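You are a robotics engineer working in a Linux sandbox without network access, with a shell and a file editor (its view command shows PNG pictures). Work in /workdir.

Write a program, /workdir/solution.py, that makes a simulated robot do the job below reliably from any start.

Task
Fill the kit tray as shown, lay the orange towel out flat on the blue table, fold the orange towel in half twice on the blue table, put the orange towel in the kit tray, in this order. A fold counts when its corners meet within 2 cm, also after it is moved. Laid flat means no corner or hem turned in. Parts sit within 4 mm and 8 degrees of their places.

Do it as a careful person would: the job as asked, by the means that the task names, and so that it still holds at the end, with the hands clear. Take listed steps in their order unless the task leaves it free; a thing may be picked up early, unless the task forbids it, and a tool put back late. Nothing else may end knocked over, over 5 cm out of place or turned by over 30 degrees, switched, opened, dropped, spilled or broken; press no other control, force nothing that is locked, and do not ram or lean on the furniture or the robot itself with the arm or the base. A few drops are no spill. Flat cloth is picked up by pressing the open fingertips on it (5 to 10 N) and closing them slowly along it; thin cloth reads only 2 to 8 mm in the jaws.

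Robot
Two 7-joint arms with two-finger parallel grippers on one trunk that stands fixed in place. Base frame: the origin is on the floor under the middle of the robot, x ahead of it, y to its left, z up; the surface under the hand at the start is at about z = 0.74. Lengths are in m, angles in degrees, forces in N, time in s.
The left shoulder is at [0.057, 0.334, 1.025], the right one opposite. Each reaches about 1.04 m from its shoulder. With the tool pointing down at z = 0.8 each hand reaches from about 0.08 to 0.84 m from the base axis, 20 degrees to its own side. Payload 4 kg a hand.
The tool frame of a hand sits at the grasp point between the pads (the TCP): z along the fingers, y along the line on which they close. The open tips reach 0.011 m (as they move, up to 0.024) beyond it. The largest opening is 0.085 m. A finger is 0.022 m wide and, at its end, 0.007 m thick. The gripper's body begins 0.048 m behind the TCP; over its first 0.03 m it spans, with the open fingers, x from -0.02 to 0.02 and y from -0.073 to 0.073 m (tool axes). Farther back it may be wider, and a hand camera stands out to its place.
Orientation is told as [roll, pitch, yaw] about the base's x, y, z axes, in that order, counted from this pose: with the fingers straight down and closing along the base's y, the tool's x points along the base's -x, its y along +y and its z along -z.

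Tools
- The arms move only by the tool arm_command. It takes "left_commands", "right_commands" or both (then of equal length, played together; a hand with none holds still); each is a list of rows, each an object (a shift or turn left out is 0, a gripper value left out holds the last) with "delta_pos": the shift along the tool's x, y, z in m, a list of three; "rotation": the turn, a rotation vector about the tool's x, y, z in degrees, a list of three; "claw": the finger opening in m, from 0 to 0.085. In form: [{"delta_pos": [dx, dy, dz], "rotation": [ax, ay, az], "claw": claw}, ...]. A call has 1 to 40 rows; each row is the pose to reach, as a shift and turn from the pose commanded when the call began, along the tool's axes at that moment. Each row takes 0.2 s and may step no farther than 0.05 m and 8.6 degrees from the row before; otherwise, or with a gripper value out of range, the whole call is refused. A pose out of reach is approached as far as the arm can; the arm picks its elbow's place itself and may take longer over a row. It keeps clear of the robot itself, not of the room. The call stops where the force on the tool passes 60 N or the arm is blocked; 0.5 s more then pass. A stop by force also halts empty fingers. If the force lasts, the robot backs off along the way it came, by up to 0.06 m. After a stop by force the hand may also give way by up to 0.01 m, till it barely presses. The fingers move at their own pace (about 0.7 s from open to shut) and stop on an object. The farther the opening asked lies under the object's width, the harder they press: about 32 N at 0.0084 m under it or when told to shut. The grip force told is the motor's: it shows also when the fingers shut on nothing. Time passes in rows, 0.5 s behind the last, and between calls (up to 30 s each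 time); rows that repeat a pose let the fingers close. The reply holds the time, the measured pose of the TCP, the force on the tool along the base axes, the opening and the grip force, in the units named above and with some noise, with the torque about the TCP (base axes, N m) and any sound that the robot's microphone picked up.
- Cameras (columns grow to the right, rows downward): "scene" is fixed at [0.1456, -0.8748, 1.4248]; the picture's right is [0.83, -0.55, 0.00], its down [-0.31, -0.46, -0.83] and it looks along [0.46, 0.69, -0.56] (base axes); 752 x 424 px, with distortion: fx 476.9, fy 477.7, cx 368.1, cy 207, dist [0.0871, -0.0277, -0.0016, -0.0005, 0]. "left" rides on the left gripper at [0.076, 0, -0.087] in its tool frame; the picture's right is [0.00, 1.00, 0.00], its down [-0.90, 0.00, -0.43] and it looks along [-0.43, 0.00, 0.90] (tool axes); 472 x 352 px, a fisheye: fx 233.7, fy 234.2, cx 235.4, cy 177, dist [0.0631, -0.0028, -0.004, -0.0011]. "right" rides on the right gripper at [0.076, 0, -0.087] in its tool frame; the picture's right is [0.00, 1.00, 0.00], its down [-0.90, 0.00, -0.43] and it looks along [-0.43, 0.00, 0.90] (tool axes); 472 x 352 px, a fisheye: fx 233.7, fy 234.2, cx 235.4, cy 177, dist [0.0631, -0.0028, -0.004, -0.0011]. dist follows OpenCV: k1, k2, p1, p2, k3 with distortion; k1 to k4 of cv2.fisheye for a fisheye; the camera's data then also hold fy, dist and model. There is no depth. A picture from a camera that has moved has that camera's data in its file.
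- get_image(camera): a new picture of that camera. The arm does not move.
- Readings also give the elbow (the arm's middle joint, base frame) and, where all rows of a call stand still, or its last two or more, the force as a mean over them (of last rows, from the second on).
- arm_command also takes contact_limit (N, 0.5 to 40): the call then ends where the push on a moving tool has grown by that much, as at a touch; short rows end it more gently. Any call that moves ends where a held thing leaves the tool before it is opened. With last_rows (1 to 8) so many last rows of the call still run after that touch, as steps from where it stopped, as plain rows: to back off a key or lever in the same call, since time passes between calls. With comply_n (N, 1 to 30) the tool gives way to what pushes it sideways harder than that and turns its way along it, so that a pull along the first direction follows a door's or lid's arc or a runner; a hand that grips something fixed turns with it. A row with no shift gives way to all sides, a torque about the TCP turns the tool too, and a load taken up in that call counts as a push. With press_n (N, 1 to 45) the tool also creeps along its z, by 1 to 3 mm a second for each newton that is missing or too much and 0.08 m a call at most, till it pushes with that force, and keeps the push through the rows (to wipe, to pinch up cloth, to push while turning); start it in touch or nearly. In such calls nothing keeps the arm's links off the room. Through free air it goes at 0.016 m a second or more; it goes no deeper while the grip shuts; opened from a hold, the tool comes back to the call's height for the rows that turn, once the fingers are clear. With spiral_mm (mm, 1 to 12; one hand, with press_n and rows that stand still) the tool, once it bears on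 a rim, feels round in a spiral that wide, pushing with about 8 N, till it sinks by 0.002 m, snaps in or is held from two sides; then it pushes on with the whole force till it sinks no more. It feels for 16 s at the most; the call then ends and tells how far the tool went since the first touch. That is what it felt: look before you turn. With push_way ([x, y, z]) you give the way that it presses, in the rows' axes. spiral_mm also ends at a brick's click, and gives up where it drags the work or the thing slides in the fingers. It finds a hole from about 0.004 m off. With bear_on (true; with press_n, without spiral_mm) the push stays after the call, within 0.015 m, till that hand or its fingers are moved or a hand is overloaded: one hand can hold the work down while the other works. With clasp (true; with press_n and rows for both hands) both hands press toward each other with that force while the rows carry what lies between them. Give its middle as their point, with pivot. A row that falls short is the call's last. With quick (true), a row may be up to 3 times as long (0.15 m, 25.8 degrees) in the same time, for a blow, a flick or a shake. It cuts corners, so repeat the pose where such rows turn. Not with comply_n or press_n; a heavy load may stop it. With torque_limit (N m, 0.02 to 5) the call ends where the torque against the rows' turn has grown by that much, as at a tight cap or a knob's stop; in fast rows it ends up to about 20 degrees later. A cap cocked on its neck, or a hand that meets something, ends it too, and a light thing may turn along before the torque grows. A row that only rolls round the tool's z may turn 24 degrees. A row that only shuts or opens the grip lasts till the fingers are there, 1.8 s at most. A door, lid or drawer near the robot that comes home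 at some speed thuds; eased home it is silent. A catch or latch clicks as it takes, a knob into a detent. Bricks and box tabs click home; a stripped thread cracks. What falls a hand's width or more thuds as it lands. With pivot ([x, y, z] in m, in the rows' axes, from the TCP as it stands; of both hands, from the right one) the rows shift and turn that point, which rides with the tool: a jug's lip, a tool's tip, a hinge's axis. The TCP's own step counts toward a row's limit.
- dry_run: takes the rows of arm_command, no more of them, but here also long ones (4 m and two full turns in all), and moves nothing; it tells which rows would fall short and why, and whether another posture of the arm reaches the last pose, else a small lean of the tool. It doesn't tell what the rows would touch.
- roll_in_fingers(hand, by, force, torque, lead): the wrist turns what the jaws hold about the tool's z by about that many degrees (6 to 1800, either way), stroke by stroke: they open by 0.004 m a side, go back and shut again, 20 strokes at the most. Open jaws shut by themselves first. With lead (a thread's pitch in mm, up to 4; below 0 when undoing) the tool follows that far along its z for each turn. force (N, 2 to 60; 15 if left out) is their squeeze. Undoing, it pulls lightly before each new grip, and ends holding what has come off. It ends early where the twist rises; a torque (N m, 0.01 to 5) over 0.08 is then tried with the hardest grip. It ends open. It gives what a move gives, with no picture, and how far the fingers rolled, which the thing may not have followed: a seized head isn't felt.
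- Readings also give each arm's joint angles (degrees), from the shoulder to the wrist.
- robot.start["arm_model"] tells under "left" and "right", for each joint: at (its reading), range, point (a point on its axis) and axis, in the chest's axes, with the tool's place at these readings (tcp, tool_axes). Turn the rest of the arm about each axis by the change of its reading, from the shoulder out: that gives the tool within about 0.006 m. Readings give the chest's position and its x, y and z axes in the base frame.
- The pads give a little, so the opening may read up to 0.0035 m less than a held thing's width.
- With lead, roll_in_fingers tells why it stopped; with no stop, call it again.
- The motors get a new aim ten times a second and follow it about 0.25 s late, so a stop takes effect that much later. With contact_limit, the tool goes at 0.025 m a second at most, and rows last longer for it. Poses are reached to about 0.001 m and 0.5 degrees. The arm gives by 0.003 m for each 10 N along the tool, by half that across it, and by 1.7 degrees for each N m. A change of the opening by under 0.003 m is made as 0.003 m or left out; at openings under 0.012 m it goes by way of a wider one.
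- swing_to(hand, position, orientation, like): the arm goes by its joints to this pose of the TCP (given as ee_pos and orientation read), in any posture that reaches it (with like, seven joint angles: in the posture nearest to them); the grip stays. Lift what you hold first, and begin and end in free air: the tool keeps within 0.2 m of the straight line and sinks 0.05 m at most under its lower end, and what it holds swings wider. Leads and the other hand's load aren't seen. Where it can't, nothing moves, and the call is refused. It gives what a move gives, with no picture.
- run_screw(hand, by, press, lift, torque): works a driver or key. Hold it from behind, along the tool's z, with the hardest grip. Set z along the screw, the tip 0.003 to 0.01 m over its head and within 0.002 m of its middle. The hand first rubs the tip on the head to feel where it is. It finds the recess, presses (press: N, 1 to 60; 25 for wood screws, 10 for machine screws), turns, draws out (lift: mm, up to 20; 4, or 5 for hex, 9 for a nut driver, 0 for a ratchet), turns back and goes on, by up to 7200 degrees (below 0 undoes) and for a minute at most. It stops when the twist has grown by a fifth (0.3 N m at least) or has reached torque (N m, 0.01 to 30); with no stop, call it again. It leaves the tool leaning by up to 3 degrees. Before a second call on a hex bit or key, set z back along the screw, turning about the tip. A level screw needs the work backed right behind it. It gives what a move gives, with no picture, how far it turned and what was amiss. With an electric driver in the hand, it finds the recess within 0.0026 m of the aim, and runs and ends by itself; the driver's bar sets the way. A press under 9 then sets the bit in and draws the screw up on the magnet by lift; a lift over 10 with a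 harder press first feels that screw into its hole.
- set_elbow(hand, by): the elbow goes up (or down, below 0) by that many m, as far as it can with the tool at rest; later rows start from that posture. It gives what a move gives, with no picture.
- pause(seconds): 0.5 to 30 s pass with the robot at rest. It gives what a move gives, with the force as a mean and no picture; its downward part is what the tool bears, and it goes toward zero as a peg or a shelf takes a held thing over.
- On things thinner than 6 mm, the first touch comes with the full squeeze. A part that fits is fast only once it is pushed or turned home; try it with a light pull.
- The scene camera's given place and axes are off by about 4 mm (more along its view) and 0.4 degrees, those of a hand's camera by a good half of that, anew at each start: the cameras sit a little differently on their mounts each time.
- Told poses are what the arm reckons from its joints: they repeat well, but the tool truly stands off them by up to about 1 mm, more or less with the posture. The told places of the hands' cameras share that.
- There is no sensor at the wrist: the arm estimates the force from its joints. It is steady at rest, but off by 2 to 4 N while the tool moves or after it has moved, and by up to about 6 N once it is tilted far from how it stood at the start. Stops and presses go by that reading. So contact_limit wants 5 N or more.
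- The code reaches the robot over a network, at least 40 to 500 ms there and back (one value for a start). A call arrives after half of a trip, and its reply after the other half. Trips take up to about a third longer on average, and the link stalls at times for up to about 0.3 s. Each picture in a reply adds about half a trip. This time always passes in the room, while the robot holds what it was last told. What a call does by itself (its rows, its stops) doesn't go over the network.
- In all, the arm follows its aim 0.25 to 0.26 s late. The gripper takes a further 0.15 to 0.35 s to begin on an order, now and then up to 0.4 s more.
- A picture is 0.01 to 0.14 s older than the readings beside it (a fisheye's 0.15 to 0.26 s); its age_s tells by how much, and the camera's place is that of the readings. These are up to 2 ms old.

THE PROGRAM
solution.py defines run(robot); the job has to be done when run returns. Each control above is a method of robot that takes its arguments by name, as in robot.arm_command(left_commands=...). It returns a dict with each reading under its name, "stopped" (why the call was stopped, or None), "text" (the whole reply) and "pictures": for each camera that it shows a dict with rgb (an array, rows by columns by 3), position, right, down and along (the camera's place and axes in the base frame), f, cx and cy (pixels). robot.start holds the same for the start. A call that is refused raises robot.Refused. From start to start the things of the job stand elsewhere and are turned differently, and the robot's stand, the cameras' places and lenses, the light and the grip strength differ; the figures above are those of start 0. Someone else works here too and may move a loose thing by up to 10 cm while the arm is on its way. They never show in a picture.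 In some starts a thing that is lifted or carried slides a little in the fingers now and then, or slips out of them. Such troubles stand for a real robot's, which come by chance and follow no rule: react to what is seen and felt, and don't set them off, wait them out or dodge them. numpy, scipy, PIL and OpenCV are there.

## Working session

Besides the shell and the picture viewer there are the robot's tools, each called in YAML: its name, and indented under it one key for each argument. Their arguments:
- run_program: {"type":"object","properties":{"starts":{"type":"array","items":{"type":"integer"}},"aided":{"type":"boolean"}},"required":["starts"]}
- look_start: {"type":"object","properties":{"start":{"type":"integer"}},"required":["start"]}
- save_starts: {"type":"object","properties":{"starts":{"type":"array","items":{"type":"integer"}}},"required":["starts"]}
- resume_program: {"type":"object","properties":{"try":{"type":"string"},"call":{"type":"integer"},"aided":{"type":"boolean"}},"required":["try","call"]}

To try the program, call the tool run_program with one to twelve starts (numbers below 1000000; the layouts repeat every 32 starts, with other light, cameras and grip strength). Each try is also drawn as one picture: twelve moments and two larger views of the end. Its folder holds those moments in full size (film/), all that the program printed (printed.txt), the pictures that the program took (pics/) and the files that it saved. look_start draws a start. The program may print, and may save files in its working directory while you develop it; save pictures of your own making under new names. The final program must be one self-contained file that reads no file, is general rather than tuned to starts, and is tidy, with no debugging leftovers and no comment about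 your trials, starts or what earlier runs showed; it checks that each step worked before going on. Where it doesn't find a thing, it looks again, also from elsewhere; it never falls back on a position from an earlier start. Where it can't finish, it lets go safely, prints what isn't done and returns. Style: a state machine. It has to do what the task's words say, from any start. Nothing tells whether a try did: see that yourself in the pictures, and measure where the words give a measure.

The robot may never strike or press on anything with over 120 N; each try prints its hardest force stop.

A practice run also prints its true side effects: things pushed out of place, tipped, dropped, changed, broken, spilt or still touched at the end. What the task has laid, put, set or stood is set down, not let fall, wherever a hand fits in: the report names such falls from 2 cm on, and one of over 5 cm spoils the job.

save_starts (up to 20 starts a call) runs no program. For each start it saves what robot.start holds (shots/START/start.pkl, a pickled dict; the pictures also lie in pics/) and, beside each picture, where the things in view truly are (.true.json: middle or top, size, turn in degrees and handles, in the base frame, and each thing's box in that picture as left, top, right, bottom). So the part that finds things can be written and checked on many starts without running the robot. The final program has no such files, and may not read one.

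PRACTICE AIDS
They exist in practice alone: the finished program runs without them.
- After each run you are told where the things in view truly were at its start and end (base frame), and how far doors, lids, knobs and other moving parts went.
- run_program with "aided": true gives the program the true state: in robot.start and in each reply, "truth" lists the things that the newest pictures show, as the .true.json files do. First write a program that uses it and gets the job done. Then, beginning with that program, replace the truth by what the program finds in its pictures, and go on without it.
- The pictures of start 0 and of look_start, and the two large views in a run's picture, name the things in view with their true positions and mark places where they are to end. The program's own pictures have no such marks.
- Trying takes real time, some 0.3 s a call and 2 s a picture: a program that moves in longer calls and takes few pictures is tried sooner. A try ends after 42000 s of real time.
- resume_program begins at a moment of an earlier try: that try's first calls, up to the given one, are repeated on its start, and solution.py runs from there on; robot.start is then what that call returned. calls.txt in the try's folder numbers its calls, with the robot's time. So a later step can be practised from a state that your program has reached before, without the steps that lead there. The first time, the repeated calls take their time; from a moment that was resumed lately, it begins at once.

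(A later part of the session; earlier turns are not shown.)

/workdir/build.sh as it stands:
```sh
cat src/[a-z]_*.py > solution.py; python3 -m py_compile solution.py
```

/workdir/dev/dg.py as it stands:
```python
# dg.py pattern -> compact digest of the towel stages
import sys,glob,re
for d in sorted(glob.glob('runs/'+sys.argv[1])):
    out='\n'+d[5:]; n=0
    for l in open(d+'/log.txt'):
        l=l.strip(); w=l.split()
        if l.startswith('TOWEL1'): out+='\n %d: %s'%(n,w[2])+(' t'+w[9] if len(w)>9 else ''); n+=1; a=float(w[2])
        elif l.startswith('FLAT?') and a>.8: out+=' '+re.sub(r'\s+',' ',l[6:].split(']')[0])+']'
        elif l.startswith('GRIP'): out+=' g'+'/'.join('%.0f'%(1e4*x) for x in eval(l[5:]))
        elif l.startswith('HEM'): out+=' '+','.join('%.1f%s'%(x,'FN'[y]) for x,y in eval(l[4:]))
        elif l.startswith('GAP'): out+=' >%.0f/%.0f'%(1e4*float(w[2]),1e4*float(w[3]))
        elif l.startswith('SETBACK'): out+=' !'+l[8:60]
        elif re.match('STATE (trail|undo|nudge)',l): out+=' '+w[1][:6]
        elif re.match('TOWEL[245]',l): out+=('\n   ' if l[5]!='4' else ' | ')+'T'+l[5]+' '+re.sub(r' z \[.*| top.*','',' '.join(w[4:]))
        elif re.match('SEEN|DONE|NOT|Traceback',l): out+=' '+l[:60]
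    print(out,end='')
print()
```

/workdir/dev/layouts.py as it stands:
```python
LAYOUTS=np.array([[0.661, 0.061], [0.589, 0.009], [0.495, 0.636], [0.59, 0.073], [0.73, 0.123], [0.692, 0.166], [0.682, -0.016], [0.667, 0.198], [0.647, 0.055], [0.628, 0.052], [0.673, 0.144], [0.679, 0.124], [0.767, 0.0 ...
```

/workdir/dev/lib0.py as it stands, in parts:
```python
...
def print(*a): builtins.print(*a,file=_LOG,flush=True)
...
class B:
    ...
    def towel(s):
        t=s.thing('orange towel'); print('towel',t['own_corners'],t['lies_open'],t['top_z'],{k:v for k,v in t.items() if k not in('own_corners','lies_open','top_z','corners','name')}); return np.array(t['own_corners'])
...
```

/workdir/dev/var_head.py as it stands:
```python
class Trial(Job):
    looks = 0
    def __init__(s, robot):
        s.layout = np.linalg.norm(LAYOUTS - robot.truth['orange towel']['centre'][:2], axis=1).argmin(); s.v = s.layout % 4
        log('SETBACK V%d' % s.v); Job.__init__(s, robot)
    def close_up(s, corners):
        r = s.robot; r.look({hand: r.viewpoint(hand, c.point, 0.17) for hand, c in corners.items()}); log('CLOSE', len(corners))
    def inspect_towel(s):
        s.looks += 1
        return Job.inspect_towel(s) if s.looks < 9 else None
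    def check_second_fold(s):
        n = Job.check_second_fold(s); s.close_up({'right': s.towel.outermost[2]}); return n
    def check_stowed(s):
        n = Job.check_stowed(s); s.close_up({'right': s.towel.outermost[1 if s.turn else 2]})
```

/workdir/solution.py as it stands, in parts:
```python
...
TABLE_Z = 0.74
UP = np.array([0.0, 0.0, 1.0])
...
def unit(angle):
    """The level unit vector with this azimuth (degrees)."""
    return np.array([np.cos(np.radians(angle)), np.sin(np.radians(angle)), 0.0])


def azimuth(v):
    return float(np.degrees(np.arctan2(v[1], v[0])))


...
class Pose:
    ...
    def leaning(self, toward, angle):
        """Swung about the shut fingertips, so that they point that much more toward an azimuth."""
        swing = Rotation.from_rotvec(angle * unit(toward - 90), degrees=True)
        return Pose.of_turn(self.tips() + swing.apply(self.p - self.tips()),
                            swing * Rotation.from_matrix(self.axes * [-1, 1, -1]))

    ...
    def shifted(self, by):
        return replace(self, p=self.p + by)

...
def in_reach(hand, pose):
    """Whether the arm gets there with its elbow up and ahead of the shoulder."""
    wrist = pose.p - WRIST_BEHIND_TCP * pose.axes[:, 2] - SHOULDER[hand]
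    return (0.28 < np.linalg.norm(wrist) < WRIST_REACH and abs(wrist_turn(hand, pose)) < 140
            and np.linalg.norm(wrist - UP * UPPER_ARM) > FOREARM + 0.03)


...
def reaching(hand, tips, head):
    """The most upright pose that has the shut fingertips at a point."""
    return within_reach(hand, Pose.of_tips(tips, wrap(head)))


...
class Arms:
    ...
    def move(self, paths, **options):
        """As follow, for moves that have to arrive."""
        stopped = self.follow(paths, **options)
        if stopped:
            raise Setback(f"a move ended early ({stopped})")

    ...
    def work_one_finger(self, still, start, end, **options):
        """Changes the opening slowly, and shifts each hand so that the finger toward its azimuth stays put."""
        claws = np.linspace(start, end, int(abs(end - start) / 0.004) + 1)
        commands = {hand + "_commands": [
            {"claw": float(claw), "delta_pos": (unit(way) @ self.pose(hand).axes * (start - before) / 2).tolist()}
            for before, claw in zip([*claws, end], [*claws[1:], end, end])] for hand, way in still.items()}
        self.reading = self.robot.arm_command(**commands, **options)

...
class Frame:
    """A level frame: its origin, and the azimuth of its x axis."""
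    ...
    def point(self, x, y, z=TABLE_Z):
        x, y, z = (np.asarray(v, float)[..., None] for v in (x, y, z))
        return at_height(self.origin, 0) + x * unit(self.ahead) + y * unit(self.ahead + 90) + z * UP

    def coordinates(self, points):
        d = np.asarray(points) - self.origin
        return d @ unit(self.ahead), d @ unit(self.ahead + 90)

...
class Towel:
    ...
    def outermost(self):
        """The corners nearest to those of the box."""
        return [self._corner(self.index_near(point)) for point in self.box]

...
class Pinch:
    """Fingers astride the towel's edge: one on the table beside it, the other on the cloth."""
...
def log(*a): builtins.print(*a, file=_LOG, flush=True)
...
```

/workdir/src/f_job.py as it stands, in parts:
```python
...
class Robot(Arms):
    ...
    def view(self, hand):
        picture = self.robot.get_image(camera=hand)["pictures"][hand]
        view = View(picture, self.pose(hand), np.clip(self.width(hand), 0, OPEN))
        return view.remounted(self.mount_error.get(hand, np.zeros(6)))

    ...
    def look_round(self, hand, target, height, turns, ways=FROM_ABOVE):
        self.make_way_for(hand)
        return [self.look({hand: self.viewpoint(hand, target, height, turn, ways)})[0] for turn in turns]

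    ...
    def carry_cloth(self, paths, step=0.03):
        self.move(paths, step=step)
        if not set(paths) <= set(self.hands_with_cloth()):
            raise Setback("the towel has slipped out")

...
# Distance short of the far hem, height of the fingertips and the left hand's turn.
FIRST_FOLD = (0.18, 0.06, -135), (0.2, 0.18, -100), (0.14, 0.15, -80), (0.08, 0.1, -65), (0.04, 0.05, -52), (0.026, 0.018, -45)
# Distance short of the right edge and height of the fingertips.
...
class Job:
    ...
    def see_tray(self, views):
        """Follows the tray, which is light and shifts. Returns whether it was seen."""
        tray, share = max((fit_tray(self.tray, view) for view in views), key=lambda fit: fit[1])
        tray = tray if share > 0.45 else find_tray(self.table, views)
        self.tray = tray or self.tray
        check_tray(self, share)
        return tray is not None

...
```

run_program:
  starts: [79,80,81,82,83,84,85,86,87,88,89,90]
  aided: true

```text
start 79: the program ran to its end; ended at 713 s after 330 calls; force stops 0; side effects: none; picture: runs/052_start79/film.png
truly, at the start (base frame, m): gloss bottle middle [0.513, 0.045, 0.798], turned 87.0 degrees; rain repellent bottle middle [0.501, 0.458, 0.783], turned -32.0 degrees; scent vial middle [0.589, 0.422, 0.773], turned -170.0 degrees; wax pot middle [0.491, 0.214, 0.764], turned 89.0 degrees; applicator block middle [0.698, 0.484, 0.766], turned -35.0 degrees; orange towel middle [0.671, 0.072, 0.76], its own corners [[0.719, 0.143, 0.744], [0.756, 0.001, 0.744], [0.656, -0.064, 0.743], [0.579, 0.229, 0.743]], 36% lying open; blue table top [0.794, -0.06, 0.74], turned -90.0 degrees; kit tray top [0.595, -0.395, 0.744], turned -90.0 degrees; kit tray middle [0.63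, -0.395, 0.756], turned -90.0 degrees
truly, at the end (base frame, m): gloss bottle middle [0.753, -0.299, 0.806], turned 41.0 degrees; rain repellent bottle middle [0.753, -0.346, 0.791], turned -55.0 degrees; scent vial middle [0.753, -0.387, 0.781], turned -179.0 degrees; wax pot middle [0.753, -0.438, 0.772], turned -16.0 degrees; applicator block middle [0.752, -0.495, 0.774], turned 90.0 degrees; orange towel middle [0.597, -0.388, 0.756], its own corners [[0.671, -0.471, 0.766], [0.675, -0.47, 0.747], [0.667, -0.482, 0.748], [0.672, -0.479, 0.753]], 26% lying open; blue table top [0.794, -0.06, 0.74], turned -90.0 degrees; kit tray top [0.595, -0.395, 0.744], turned -90.0 degrees; kit tray middle [0.63, -0.395, 0.756], turned -90.0 degrees; leaflet middle [0.933, -0.473, 0.873], turned -94.0 degrees; folded t-shirt middle [0.665, 0.928, 0.769], turned -89.0 degrees; folded t-shirt middle [0.661, 0.918, 0.749], turned -91.0 degrees

start 80: the program ran to its end; ended at 814 s after 350 calls; force stops 0; side effects: none; picture: runs/052_start80/film.png
truly, at the start (base frame, m): gloss bottle middle [0.517, 0.497, 0.798], turned -119.0 degrees; rain repellent bottle middle [0.601, 0.395, 0.783], turned -161.0 degrees; scent vial middle [0.721, 0.452, 0.773], turned -92.0 degrees; wax pot middle [0.7, 0.385, 0.764], turned -12.0 degrees; applicator block middle [0.495, 0.307, 0.766], turned 150.0 degrees; orange towel middle [0.719, 0.194, 0.76], its own corners [[0.757, 0.282, 0.744], [0.819, 0.148, 0.746], [0.757, 0.075, 0.743], [0.593, 0.315, 0.743]], 35% lying open; blue table top [0.794, -0.01, 0.74], turned -90.0 degrees; kit tray top [0.595, -0.345, 0.744], turned -90.0 degrees
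truly, at the end (base frame, m): gloss bottle middle [0.753, -0.248, 0.806], turned -180.0 degrees; rain repellent bottle middle [0.753, -0.297, 0.791], turned -169.0 degrees; scent vial middle [0.753, -0.338, 0.781], turned -115.0 degrees; wax pot middle [0.753, -0.39, 0.772], turned -139.0 degrees; applicator block middle [0.753, -0.446, 0.774], turned 91.0 degrees; orange towel middle [0.603, -0.333, 0.756], its own corners [[0.661, -0.429, 0.762], [0.655, -0.42, 0.747], [0.649, -0.433, 0.747], [0.656, -0.437, 0.751]], 27% lying open; blue table top [0.794, -0.01, 0.74], turned -90.0 degrees; kit tray top [0.596, -0.346, 0.744], turned -90.0 degrees; kit tray middle [0.631, -0.346, 0.756], turned -90.0 degrees; leaflet middle [0.993, -0.308, 0.873], turned -101.0 degrees

start 81: the program ran to its end; ended at 716 s after 301 calls; force stops 0; side effects: none; picture: runs/052_start81/film.png
truly, at the start (base frame, m): gloss bottle middle [0.651, 0.308, 0.798], turned -83.0 degrees; rain repellent bottle middle [0.529, 0.196, 0.783], turned 178.0 degrees; scent vial middle [0.717, 0.123, 0.773], turned -160.0 degrees; wax pot middle [0.503, 0.105, 0.764], turned -97.0 degrees; applicator block middle [0.739, 0.393, 0.766], turned -135.0 degrees; orange towel middle [0.706, -0.001, 0.76], its own corners [[0.722, 0.058, 0.743], [0.811, -0.032, 0.748], [0.75, -0.125, 0.743], [0.57, 0.11, 0.743]], 35% lying open; blue table top [0.794, -0.16, 0.74], turned -90.0 degrees; kit tray top [0.595, -0.495, 0.744], turned -90.0 degrees; kit tray middle [0.63, -0.495, 0.756], turned -90.0 degrees
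truly, at the end (base frame, m): gloss bottle middle [0.755, -0.396, 0.806], turned -128.0 degrees; rain repellent bottle middle [0.755, -0.444, 0.791], turned -167.0 degrees; scent vial middle [0.755, -0.485, 0.781], turned -130.0 degrees; wax pot middle [0.756, -0.537, 0.772], turned 158.0 degrees; applicator block middle [0.755, -0.593, 0.774], turned 90.0 degrees; orange towel middle [0.61, -0.486, 0.756], its own corners [[0.532, -0.556, 0.77], [0.519, -0.56, 0.747], [0.522, -0.559, 0.753], [0.522, -0.551, 0.76]], 26% lying open; blue table top [0.794, -0.16, 0.74], turned -90.0 degrees; kit tray top [0.597, -0.494, 0.744], turned -90.0 degrees; kit tray middle [0.632, -0.494, 0.756], turned -90.0 degrees; folded t-shirt middle [0.665, 0.828, 0.769], turned -89.0 degrees; folded t-shirt middle [0.661, 0.818, 0.749], turned -91.0 degrees

start 82: the program ran to its end; ended at 669 s after 302 calls; force stops 0; side effects: none; picture: runs/052_start82/film.png
truly, at the start (base frame, m): gloss bottle middle [0.488, 0.161, 0.798], turned 3.0 degrees; rain repellent bottle middle [0.457, 0.005, 0.783], turned 8.0 degrees; scent vial middle [0.707, 0.235, 0.773], turned 18.0 degrees; wax pot middle [0.713, 0.159, 0.764], turned 24.0 degrees; applicator block middle [0.434, 0.297, 0.766], turned 177.0 degrees; orange towel middle [0.607, -0.036, 0.76], its own corners [[0.657, 0.05, 0.745], [0.707, -0.083, 0.745], [0.635, -0.171, 0.758], [0.482, 0.088, 0.743]], 36% lying open; blue table top [0.744, -0.21, 0.74], turned -90.0 degrees; kit tray top [0.545, -0.545, 0.744], turned -90.0 degrees; kit tray middle [0.58, -0.545, 0.756], turned -90.0 degrees
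truly, at the end (base frame, m): gloss bottle middle [0.702, -0.448, 0.806], turned -56.0 degrees; rain repellent bottle middle [0.702, -0.495, 0.791], turned -82.0 degrees; scent vial middle [0.702, -0.537, 0.781], turned -140.0 degrees; wax pot middle [0.702, -0.588, 0.772], turned 39.0 degrees; applicator block middle [0.703, -0.645, 0.774], turned 90.0 degrees; orange towel middle [0.567, -0.565, 0.76], its own corners [[0.488, -0.626, 0.765], [0.477, -0.618, 0.747], [0.465, -0.616, 0.75], [0.469, -0.62, 0.757]], 24% lying open; blue table top [0.744, -0.21, 0.74], turned -90.0 degrees; kit tray top [0.545, -0.545, 0.744], turned -90.0 degrees; kit tray middle [0.58, -0.545, 0.756], turned -90.0 degrees; folded t-shirt middle [0.615, 0.778, 0.769], turned -89.0 degrees; folded t-shirt middle [0.611, 0.768, 0.749], turned -91.0 degrees

start 83: the program ran to its end; ended at 877 s after 366 calls; force stops 0; side effects: none; picture: runs/052_start83/film.png
truly, at the start (base frame, m): gloss bottle middle [0.495, 0.375, 0.798], turned 127.0 degrees; rain repellent bottle middle [0.503, 0.475, 0.783], turned 171.0 degrees; scent vial middle [0.714, 0.417, 0.773], turned -12.0 degrees; wax pot middle [0.62, 0.416, 0.764], turned -41.0 degrees; applicator block middle [0.485, 0.053, 0.766], turned -54.0 degrees; orange towel middle [0.625, 0.18, 0.76], its own corners [[0.665, 0.256, 0.743], [0.72, 0.123, 0.746], [0.622, 0.044, 0.743], [0.524, 0.33, 0.743]], 36% lying open; blue table top [0.744, -0.01, 0.74], turned -90.0 degrees; kit tray top [0.545, -0.345, 0.744], turned -90.0 degrees; kit tray middle [0.58, -0.345, 0.756], turned -90.0 degrees
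truly, at the end (base frame, m): gloss bottle middle [0.701, -0.246, 0.806], turned 81.0 degrees; rain repellent bottle middle [0.701, -0.294, 0.791], turned 175.0 degrees; scent vial middle [0.701, -0.336, 0.781], turned -175.0 degrees; wax pot middle [0.701, -0.388, 0.772], turned 169.0 degrees; applicator block middle [0.702, -0.443, 0.774], turned 91.0 degrees; orange towel middle [0.55, -0.339, 0.756], its own corners [[0.622, -0.424, 0.761], [0.629, -0.407, 0.747], [0.618, -0.433, 0.747], [0.62, -0.437, 0.757]], 28% lying open; blue table top [0.744, -0.01, 0.74], turned -90.0 degrees; kit tray top [0.545, -0.344, 0.744], turned -90.0 degrees; kit tray middle [0.58, -0.344, 0.756], turned -90.0 degrees; leaflet middle [0.961, -0.321, 0.873], turned -91.0 degrees; folded t-shirt middle [0.615, 0.978, 0.769], turned -89.0 degrees; folded t-shirt middle [0.611, 0.968, 0.749], turned -91.0 degrees

start 84: the program ran to its end; ended at 767 s after 333 calls; force stops 0; side effects: none; picture: runs/052_start84/film.png
truly, at the start (base frame, m): gloss bottle middle [0.525, 0.296, 0.798], turned 134.0 degrees; rain repellent bottle middle [0.483, 0.167, 0.783], turned -44.0 degrees; scent vial middle [0.743, 0.309, 0.773], turned 57.0 degrees; wax pot middle [0.52, 0.467, 0.764], turned 48.0 degrees; applicator block middle [0.644, 0.341, 0.766], turned 132.0 degrees; orange towel middle [0.712, 0.057, 0.759], its own corners [[0.752, 0.111, 0.743], [0.792, -0.021, 0.744], [0.706, -0.078, 0.754], [0.628, 0.207, 0.743]], 35% lying open; blue table top [0.794, -0.11, 0.74], turned -90.0 degrees; kit tray top [0.595, -0.445, 0.744], turned -90.0 degrees
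truly, at the end (base frame, m): gloss bottle middle [0.753, -0.348, 0.806], turned 76.0 degrees; rain repellent bottle middle [0.753, -0.395, 0.791], turned -28.0 degrees; scent vial middle [0.753, -0.437, 0.781], turned 35.0 degrees; wax pot middle [0.753, -0.489, 0.772], turned -109.0 degrees; applicator block middle [0.752, -0.546, 0.774], turned -90.0 degrees; orange towel middle [0.605, -0.437, 0.756], its own corners [[0.659, -0.532, 0.766], [0.657, -0.526, 0.747], [0.653, -0.54, 0.747], [0.657, -0.54, 0.752]], 26% lying open; blue table top [0.794, -0.11, 0.74], turned -90.0 degrees; kit tray top [0.596, -0.445, 0.744], turned -90.0 degrees; kit tray middle [0.631, -0.445, 0.756], turned -90.0 degrees; leaflet middle [1.005, -0.433, 0.873], turned -84.0 degrees; folded t-shirt middle [0.665, 0.878, 0.769], turned -89.0 degrees; folded t-shirt middle [0.661, 0.868, 0.749], turned -91.0 degrees

start 85: the program ran to its end; ended at 862 s after 359 calls; force stops 0; side effects: none; picture: runs/052_start85/film.png
truly, at the start (base frame, m): gloss bottle middle [0.413, 0.459, 0.798], turned -123.0 degrees; rain repellent bottle middle [0.799, 0.456, 0.783], turned -136.0 degrees; scent vial middle [0.615, 0.501, 0.773], turned -89.0 degrees; wax pot middle [0.441, 0.196, 0.764], turned -108.0 degrees; applicator block middle [0.554, 0.516, 0.766], turned 6.0 degrees; orange towel middle [0.649, 0.238, 0.759], its own corners [[0.712, 0.306, 0.745], [0.726, 0.159, 0.743], [0.618, 0.103, 0.757], [0.581, 0.401, 0.743]], 36% lying open; blue table top [0.744, 0.04, 0.74], turned -90.0 degrees; kit tray top [0.545, -0.295, 0.744], turned -90.0 degrees
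truly, at the end (base frame, m): gloss bottle middle [0.702, -0.198, 0.806], turned 131.0 degrees; rain repellent bottle middle [0.703, -0.245, 0.791], turned -62.0 degrees; scent vial middle [0.703, -0.286, 0.781], turned -79.0 degrees; wax pot middle [0.703, -0.338, 0.772], turned 132.0 degrees; applicator block middle [0.703, -0.394, 0.774], turned -90.0 degrees; orange towel middle [0.551, -0.294, 0.756], its own corners [[0.483, -0.37, 0.766], [0.473, -0.362, 0.747], [0.468, -0.371, 0.749], [0.468, -0.364, 0.757]], 26% lying open; blue table top [0.744, 0.04, 0.74], turned -90.0 degrees; kit tray top [0.545, -0.295, 0.744], turned -90.0 degrees; kit tray middle [0.58, -0.295, 0.756], turned -90.0 degrees

start 86: the program ran to its end; ended at 620 s after 297 calls; force stops 0; side effects: none; picture: runs/052_start86/film.png
truly, at the start (base frame, m): gloss bottle middle [0.564, 0.503, 0.798], turned 42.0 degrees; rain repellent bottle middle [0.431, 0.039, 0.783], turned -162.0 degrees; scent vial middle [0.722, 0.331, 0.773], turned 173.0 degrees; wax pot middle [0.441, 0.295, 0.764], turned 84.0 degrees; applicator block middle [0.435, 0.13, 0.766], turned 73.0 degrees; orange towel middle [0.661, 0.164, 0.759], its own corners [[0.724, 0.226, 0.743], [0.72, 0.072, 0.743], [0.623, 0.039, 0.743], [0.618, 0.335, 0.743]], 36% lying open; blue table top [0.744, -0.06, 0.74], turned -90.0 degrees; kit tray top [0.545, -0.395, 0.744], turned -90.0 degrees
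truly, at the end (base frame, m): gloss bottle middle [0.702, -0.299, 0.806], turned -18.0 degrees; rain repellent bottle middle [0.702, -0.347, 0.791], turned 62.0 degrees; scent vial middle [0.702, -0.388, 0.781], turned 16.0 degrees; wax pot middle [0.702, -0.439, 0.772], turned -36.0 degrees; applicator block middle [0.701, -0.495, 0.774], turned -90.0 degrees; orange towel middle [0.564, -0.416, 0.76], its own corners [[0.479, -0.476, 0.768], [0.454, -0.459, 0.747], [0.462, -0.467, 0.751], [0.461, -0.467, 0.757]], 24% lying open; blue table top [0.744, -0.06, 0.74], turned -90.0 degrees; kit tray top [0.545, -0.395, 0.744], turned -90.0 degrees; kit tray middle [0.58, -0.395, 0.756], turned -90.0 degrees; folded t-shirt middle [0.615, 0.928, 0.769], turned -89.0 degrees; folded t-shirt middle [0.611, 0.918, 0.749], turned -91.0 degrees

start 87: the program ran to its end; ended at 654 s after 298 calls; force stops 0; side effects: none; picture: runs/052_start87/film.png
truly, at the start (base frame, m): gloss bottle middle [0.514, 0.444, 0.798], turned 134.0 degrees; rain repellent bottle middle [0.441, 0.14, 0.783], turned 80.0 degrees; scent vial middle [0.749, 0.282, 0.773], turned 19.0 degrees; wax pot middle [0.445, 0.034, 0.764], turned -64.0 degrees; applicator block middle [0.513, 0.298, 0.766], turned 84.0 degrees; orange towel middle [0.616, 0.044, 0.76], its own corners [[0.663, 0.132, 0.743], [0.714, -0.007, 0.745], [0.637, -0.095, 0.76], [0.492, 0.169, 0.743]], 36% lying open; blue table top [0.744, -0.11, 0.74], turned -90.0 degrees; kit tray top [0.545, -0.445, 0.744], turned -90.0 degrees; kit tray middle [0.58, -0.445, 0.756], turned -90.0 degrees
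truly, at the end (base frame, m): gloss bottle middle [0.702, -0.348, 0.806], turned 74.0 degrees; rain repellent bottle middle [0.702, -0.397, 0.791], turned -56.0 degrees; scent vial middle [0.702, -0.438, 0.781], turned -146.0 degrees; wax pot middle [0.702, -0.488, 0.772], turned -169.0 degrees; applicator block middle [0.703, -0.545, 0.774], turned -90.0 degrees; orange towel middle [0.545, -0.445, 0.756], its own corners [[0.621, -0.517, 0.765], [0.626, -0.523, 0.747], [0.619, -0.536, 0.748], [0.625, -0.532, 0.751]], 27% lying open; blue table top [0.744, -0.11, 0.74], turned -90.0 degrees; kit tray top [0.545, -0.445, 0.744], turned -90.0 degrees; kit tray middle [0.58, -0.445, 0.756], turned -90.0 degrees; folded t-shirt middle [0.615, 0.878, 0.769], turned -89.0 degrees; folded t-shirt middle [0.611, 0.868, 0.749], turned -91.0 degrees; leaflet middle [0.954, -0.414, 0.873], turned -101.0 degrees

start 88: the program ran to its end; ended at 820 s after 356 calls; force stops 0; side effects: none; picture: runs/052_start88/film.png
truly, at the start (base frame, m): gloss bottle middle [0.407, 0.291, 0.798], turned 96.0 degrees; rain repellent bottle middle [0.626, 0.417, 0.783], turned 86.0 degrees; scent vial middle [0.423, 0.41, 0.773], turned -96.0 degrees; wax pot middle [0.444, 0.22, 0.764], turned -79.0 degrees; applicator block middle [0.731, 0.197, 0.766], turned 101.0 degrees; orange towel middle [0.668, 0.114, 0.759], its own corners [[0.709, 0.177, 0.743], [0.752, 0.041, 0.743], [0.653, -0.019, 0.743], [0.564, 0.273, 0.743]], 39% lying open; blue table top [0.744, -0.11, 0.74], turned -90.0 degrees; kit tray top [0.545, -0.445, 0.744], turned -90.0 degrees; kit tray middle [0.58, -0.445, 0.756], turned -90.0 degrees
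truly, at the end (base frame, m): gloss bottle middle [0.703, -0.352, 0.806], turned 34.0 degrees; rain repellent bottle middle [0.702, -0.4, 0.791], turned -87.0 degrees; scent vial middle [0.702, -0.44, 0.781], turned -59.0 degrees; wax pot middle [0.702, -0.492, 0.772], turned 162.0 degrees; applicator block middle [0.702, -0.548, 0.774], turned -90.0 degrees; orange towel middle [0.555, -0.432, 0.756], its own corners [[0.602, -0.529, 0.747], [0.61, -0.531, 0.758], [0.592, -0.537, 0.754], [0.595, -0.537, 0.747]], 27% lying open; blue table top [0.744, -0.11, 0.74], turned -90.0 degrees; kit tray top [0.545, -0.447, 0.744], turned -90.0 degrees; kit tray middle [0.58, -0.447, 0.756], turned -90.0 degrees; folded t-shirt middle [0.615, 0.878, 0.769], turned -89.0 degrees; folded t-shirt middle [0.611, 0.868, 0.749], turned -91.0 degrees; leaflet middle [0.968, -0.407, 0.873], turned -91.0 degrees

start 89: the program ran to its end; ended at 636 s after 283 calls; force stops 0; side effects: none; picture: runs/052_start89/film.png
truly, at the start (base frame, m): gloss bottle middle [0.427, 0.054, 0.798], turned 81.0 degrees; rain repellent bottle middle [0.698, 0.248, 0.783], turned 53.0 degrees; scent vial middle [0.5, 0.332, 0.773], turned 112.0 degrees; wax pot middle [0.461, 0.197, 0.764], turned -92.0 degrees; applicator block middle [0.625, 0.281, 0.766], turned 77.0 degrees; orange towel middle [0.609, 0.004, 0.76], its own corners [[0.646, 0.087, 0.745], [0.71, -0.039, 0.747], [0.64, -0.121, 0.743], [0.486, 0.13, 0.743]], 35% lying open; blue table top [0.744, -0.16, 0.74], turned -90.0 degrees; kit tray top [0.545, -0.495, 0.744], turned -90.0 degrees
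truly, at the end (base frame, m): gloss bottle middle [0.705, -0.405, 0.806], turned 35.0 degrees; rain repellent bottle middle [0.705, -0.453, 0.791], turned 97.0 degrees; scent vial middle [0.705, -0.494, 0.781], turned 125.0 degrees; wax pot middle [0.703, -0.546, 0.772], turned 148.0 degrees; applicator block middle [0.703, -0.603, 0.774], turned -91.0 degrees; orange towel middle [0.56, -0.496, 0.757], its own corners [[0.481, -0.563, 0.768], [0.477, -0.561, 0.747], [0.468, -0.566, 0.749], [0.472, -0.56, 0.757]], 26% lying open; blue table top [0.744, -0.16, 0.74], turned -90.0 degrees; kit tray top [0.547, -0.5, 0.744], turned -91.0 degrees; kit tray middle [0.582, -0.5, 0.756], turned -91.0 degrees; folded t-shirt middle [0.615, 0.828, 0.769], turned -89.0 degrees; folded t-shirt middle [0.611, 0.818, 0.749], turned -91.0 degrees

start 90: the program ran to its end; ended at 696 s after 335 calls; force stops 0; side effects: none; picture: runs/052_start90/film.png
truly, at the start (base frame, m): gloss bottle middle [0.648, 0.336, 0.798], turned 19.0 degrees; rain repellent bottle middle [0.733, 0.221, 0.783], turned -126.0 degrees; scent vial middle [0.492, 0.215, 0.773], turned -178.0 degrees; wax pot middle [0.548, 0.293, 0.764], turned 170.0 degrees; applicator block middle [0.718, 0.338, 0.766], turned 46.0 degrees; orange towel middle [0.739, 0.081, 0.759], its own corners [[0.779, 0.163, 0.743], [0.833, 0.027, 0.749], [0.762, -0.043, 0.743], [0.625, 0.218, 0.743]], 35% lying open; blue table top [0.844, -0.11, 0.74], turned -90.0 degrees; kit tray top [0.645, -0.445, 0.744], turned -90.0 degrees; kit tray middle [0.68, -0.445, 0.756], turned -90.0 degrees
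truly, at the end (base frame, m): gloss bottle middle [0.804, -0.351, 0.806], turned -26.0 degrees; rain repellent bottle middle [0.805, -0.399, 0.791], turned -114.0 degrees; scent vial middle [0.804, -0.439, 0.781], turned -178.0 degrees; wax pot middle [0.803, -0.49, 0.772], turned 64.0 degrees; applicator block middle [0.804, -0.546, 0.774], turned -90.0 degrees; orange towel middle [0.668, -0.47, 0.766], its own corners [[0.576, -0.515, 0.785], [0.598, -0.512, 0.747], [0.576, -0.513, 0.757], [0.573, -0.516, 0.773]], 20% lying open; blue table top [0.844, -0.11, 0.74], turned -90.0 degrees; kit tray top [0.647, -0.446, 0.744], turned -90.0 degrees; kit tray middle [0.682, -0.446, 0.756], turned -90.0 degrees
```

```bash
cd /workdir && python3 dev/dg.py "052_*"
```

```text
052_start79 !V3
 0: 0.35 t75 3.8N,9.7F g53/36 >48/27
 1: 0.98 t10 [343 334 341 344] g44/32
   T2 363 177 L (1 -21) R (-6 -5) g100 | T4 181 180 (3 -4) (-1 -7) (4 -2) MAX 7 g177
   T5 184 182 (2 -8) (-3 -11) (4 1) MAX 14
052_start80 !V0
 0: 0.34 t76 5.1N g44/36 >44/32
 1: 0.97 t9 [341 333 334 344] g40/36
   T2 360 175 L (-1 -18) R (-7 0) g84 | T4 180 178 (1 -10) (-7 -9) (1 -8) MAX 11 g108
   T5 188 189 (-2 -9) (-10 -8) (-9 7) MAX 17
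052_start81 !V1
 0: 0.34 t75 6.0N g43/27 >43/27
 1: 0.95 t12 [339 329 338 342] g43/31
   T2 356 175 L (-3 -18) R (-1 2) g86 | T4 173 183 (-1 -6) (7 -6) (7 -7) MAX 10 g133
   T5 191 178 (-4 -10) (4 -10) (5 -13) MAX 14
052_start82 !V2
 0: 0.35 t80 4.0N,9.9F g45/24 >45/24
 1: 0.97 t13 [343 330 341 344] g39/33
   T2 362 176 L (-0 -15) R (-4 -2) g96 | T4 182 178 (-1 -13) (-1 -12) (3 -10) MAX 13 g153
   T5 179 186 (-0 -20) (-3 -25) (-5 -13) MAX 25
052_start83 !V3
 0: 0.35 t75 3.3N,8.6F g36/24 >28/24
 1: 0.95 t12 [340 326 339 344] 3.1N,8.0F g44/36 >40/32
 2: 0.97 t21 [341 337 312 344] 2.1N,7.7F g48/28 >48/28
 3: 0.98 t9 [342 337 341 344] g48/36
   T2 362 177 L (4 -17) R (-4 -4) g80 | T4 186 177 (1 -7) (0 -7) (4 -3) MAX 7 g124
   T5 197 181 (-1 -13) (-3 -9) (5 18) MAX 31
052_start84 !V0
 0: 0.34 t73 2.8N,8.7F g44/29 >40/24
 1: 0.97 t13 [339 334 340 342] g40/35
   T2 360 176 L (-0 -17) R (-4 -3) g77 | T4 182 176 (3 -9) (-2 -10) (2 -8) MAX 10 g117
   T5 190 186 (1 -8) (-3 -9) (-4 5) MAX 15
052_start85 !V1 !a move ended early (stopped in row 22 (right hand): 
 0: 0.35 t74 4.0N,9.7F g43/28 >43/28
 1: 0.98 t9 [343 333 341 344] g40/28
   T2 357 176 L (1 -17) R (1 3) g77 | T4 181 181 (2 -9) (8 -3) (7 -7) MAX 10 g115
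   T5 185 182 (-7 -15) (0 -15) (-9 -10) MAX 16
052_start86 !V2
 0: 0.34 t76 4.4N,10.3F g45/39 >39/36
 1: 0.97 t12 [341 333 341 342] g45/36
   T2 361 176 L (0 -17) R (-6 -4) g117 | T4 181 178 (1 -11) (1 -10) (7 -6) MAX 11 g171
   T5 183 184 (-4 -20) (-4 -19) (-10 -29) MAX 30
052_start87 !V3
 0: 0.35 t79 4.4N,10.3F g44/23 >44/23
 1: 0.97 t12 [342 332 341 342] g39/28
   T2 360 178 L (5 -18) R (-3 -4) g85 | T4 183 175 (7 -8) (3 -8) (6 -4) MAX 11 g156
   T5 186 180 (4 -15) (-1 -19) (5 -6) MAX 19
052_start88 !V0
 0: 0.38 t74 1.6N,7.5F g43/26 >43/23 !a move ended early (stopped in row 5 (right hand): t trail_ !a move ended early (stopped in row 1 (right hand): t trail_
 1: 0.57 t34 8.4N,8.5F g50/33 >43/26
 2: 0.71 t30 3.2F,5.1N g33/36 >33/26
 3: 0.98 t13 [341 343 339 336] g33/26
   T2 359 176 L (-1 -12) R (-6 -2) g79 | T4 177 183 (-9 -13) (-4 -12) (2 -10) MAX 16 g125
   T5 190 191 (-15 -12) (-12 -11) (-8 -1) MAX 19
052_start89 !V1
 0: 0.33 t77 4.8N,10.8F g44/32 >44/24
 1: 0.96 t13 [342 329 339 340] g44/32
   T2 360 176 L (3 -18) R (-5 -4) g95 | T4 179 176 (5 -6) (1 -9) (5 -5) MAX 9 g124
   T5 179 190 (-2 -9) (4 -13) (-2 -4) MAX 13
052_start90 !V2 !the applicator block has moved
 0: 0.34 t74 5.7N g43/43 >43/43
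 1: 0.96 t7 [339 330 336 344] g43/41
   T2 362 177 L (9 -21) R (-4 -6) g87 | T4 179 179 (7 -5) (8 -8) (9 1) MAX 11 g171
   T5 176 179 (2 -3) (-2 -0) (-7 21) MAX 25
```

```bash
cd /workdir
cat > dev/stow4_var.py <<'E'
    def stow_towel(self):
        robot, hand, box, v = self.robot, "right", self.towel.box, self.v % 2
        self.see_tray(robot.look_round(hand, self.tray.point(-0.08, self.variation), 0.3, (0,)))
        self.turn = -90 * v; most = (60, 40)[v]
        packet = Frame(box.mean(0), azimuth(box[0] - box[1]) - 90); bed = Frame(self.tray.bed_middle, self.tray.ahead + self.turn)
        inward = packet.ahead + 135
        pinch = Pinch(hand, self.towel.outermost[2].point, inward, inward - 90, opening=.082, gap=0.004, slope=8)
        robot.pinch([pinch], press=12, least_width=0.008)
        tips = robot.pose(hand).tips(); L = .17
        x, y = packet.coordinates(tips); head = bed.ahead + 45
        over = lambda along, height: bed.point(x, y, TABLE_Z + height) + (along + .008) * unit(bed.ahead + 135)
        def lean(pose, a):
            return next((p for l in range(int(a * most), 0, -2) if in_reach(hand, p := pose.leaning(pose.head - 90, l))), pose)
        stations = [(L - .007, L + .09, 1), (L - .007, L + .015, 1), (L / 2, L / 2 + .022, .65), (0, 0.029, 0)]
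        second = [lean(reaching(hand, over(a, h), head), l) for a, h, l in stations]
        first = [lean(reaching(hand, tips + a * unit(inward) + h * UP, pinch.head), l) for a, h, l in ((.25 * L, .09, .65), (.7 * L, L + .08, 1))] + second[:1] * 2
        log('LEAN', first, second)
        robot.carry_cloth({hand: first}, step=0.018)
        self.see_tray([robot.view(hand)]); robot.robot.get_image(camera='scene')
        robot.carry_cloth({hand: second}, step=0.018)
        robot.view(hand)
        robot.work_one_finger({hand: head + 90}, 0.012, pinch.opening)
        robot.move({hand: [robot.pose(hand).shifted(0.08 * UP)]}, step=0.02)
        return self.check_stowed
E
sed -i 's/(0.026, 0.018, -45)/(0.024, 0.018, -45)/' src/f_job.py
cat dev/layouts.py dev/var_head.py dev/stow4_var.py > src/z_trial.py; sh build.sh; python3 -c "
import os; os.chdir('/tmp'); exec(open('/workdir/solution.py').read())
for t in [(.465,-.215,1.0),(.465,-.46,1.0),(.48,0,1.0),(.48,.15,1),(.56,-.3,.93)]:
  pose=reaching('right',np.array(t),45); print(next((p for l in range(60, 0, -2) if in_reach('right', p := pose.leaning(pose.head - 90, l))), pose))
"
```

```text
<0.450 -0.200 1.012 h45 t0 r-60>
<0.459 -0.454 1.022 h45 t0 r-22>
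<0.465 0.015 1.012 h45 t0 r-60>
<0.476 0.154 1.024 h45 t0 r-12>
<0.545 -0.285 0.942 h45 t0 r-60>
```

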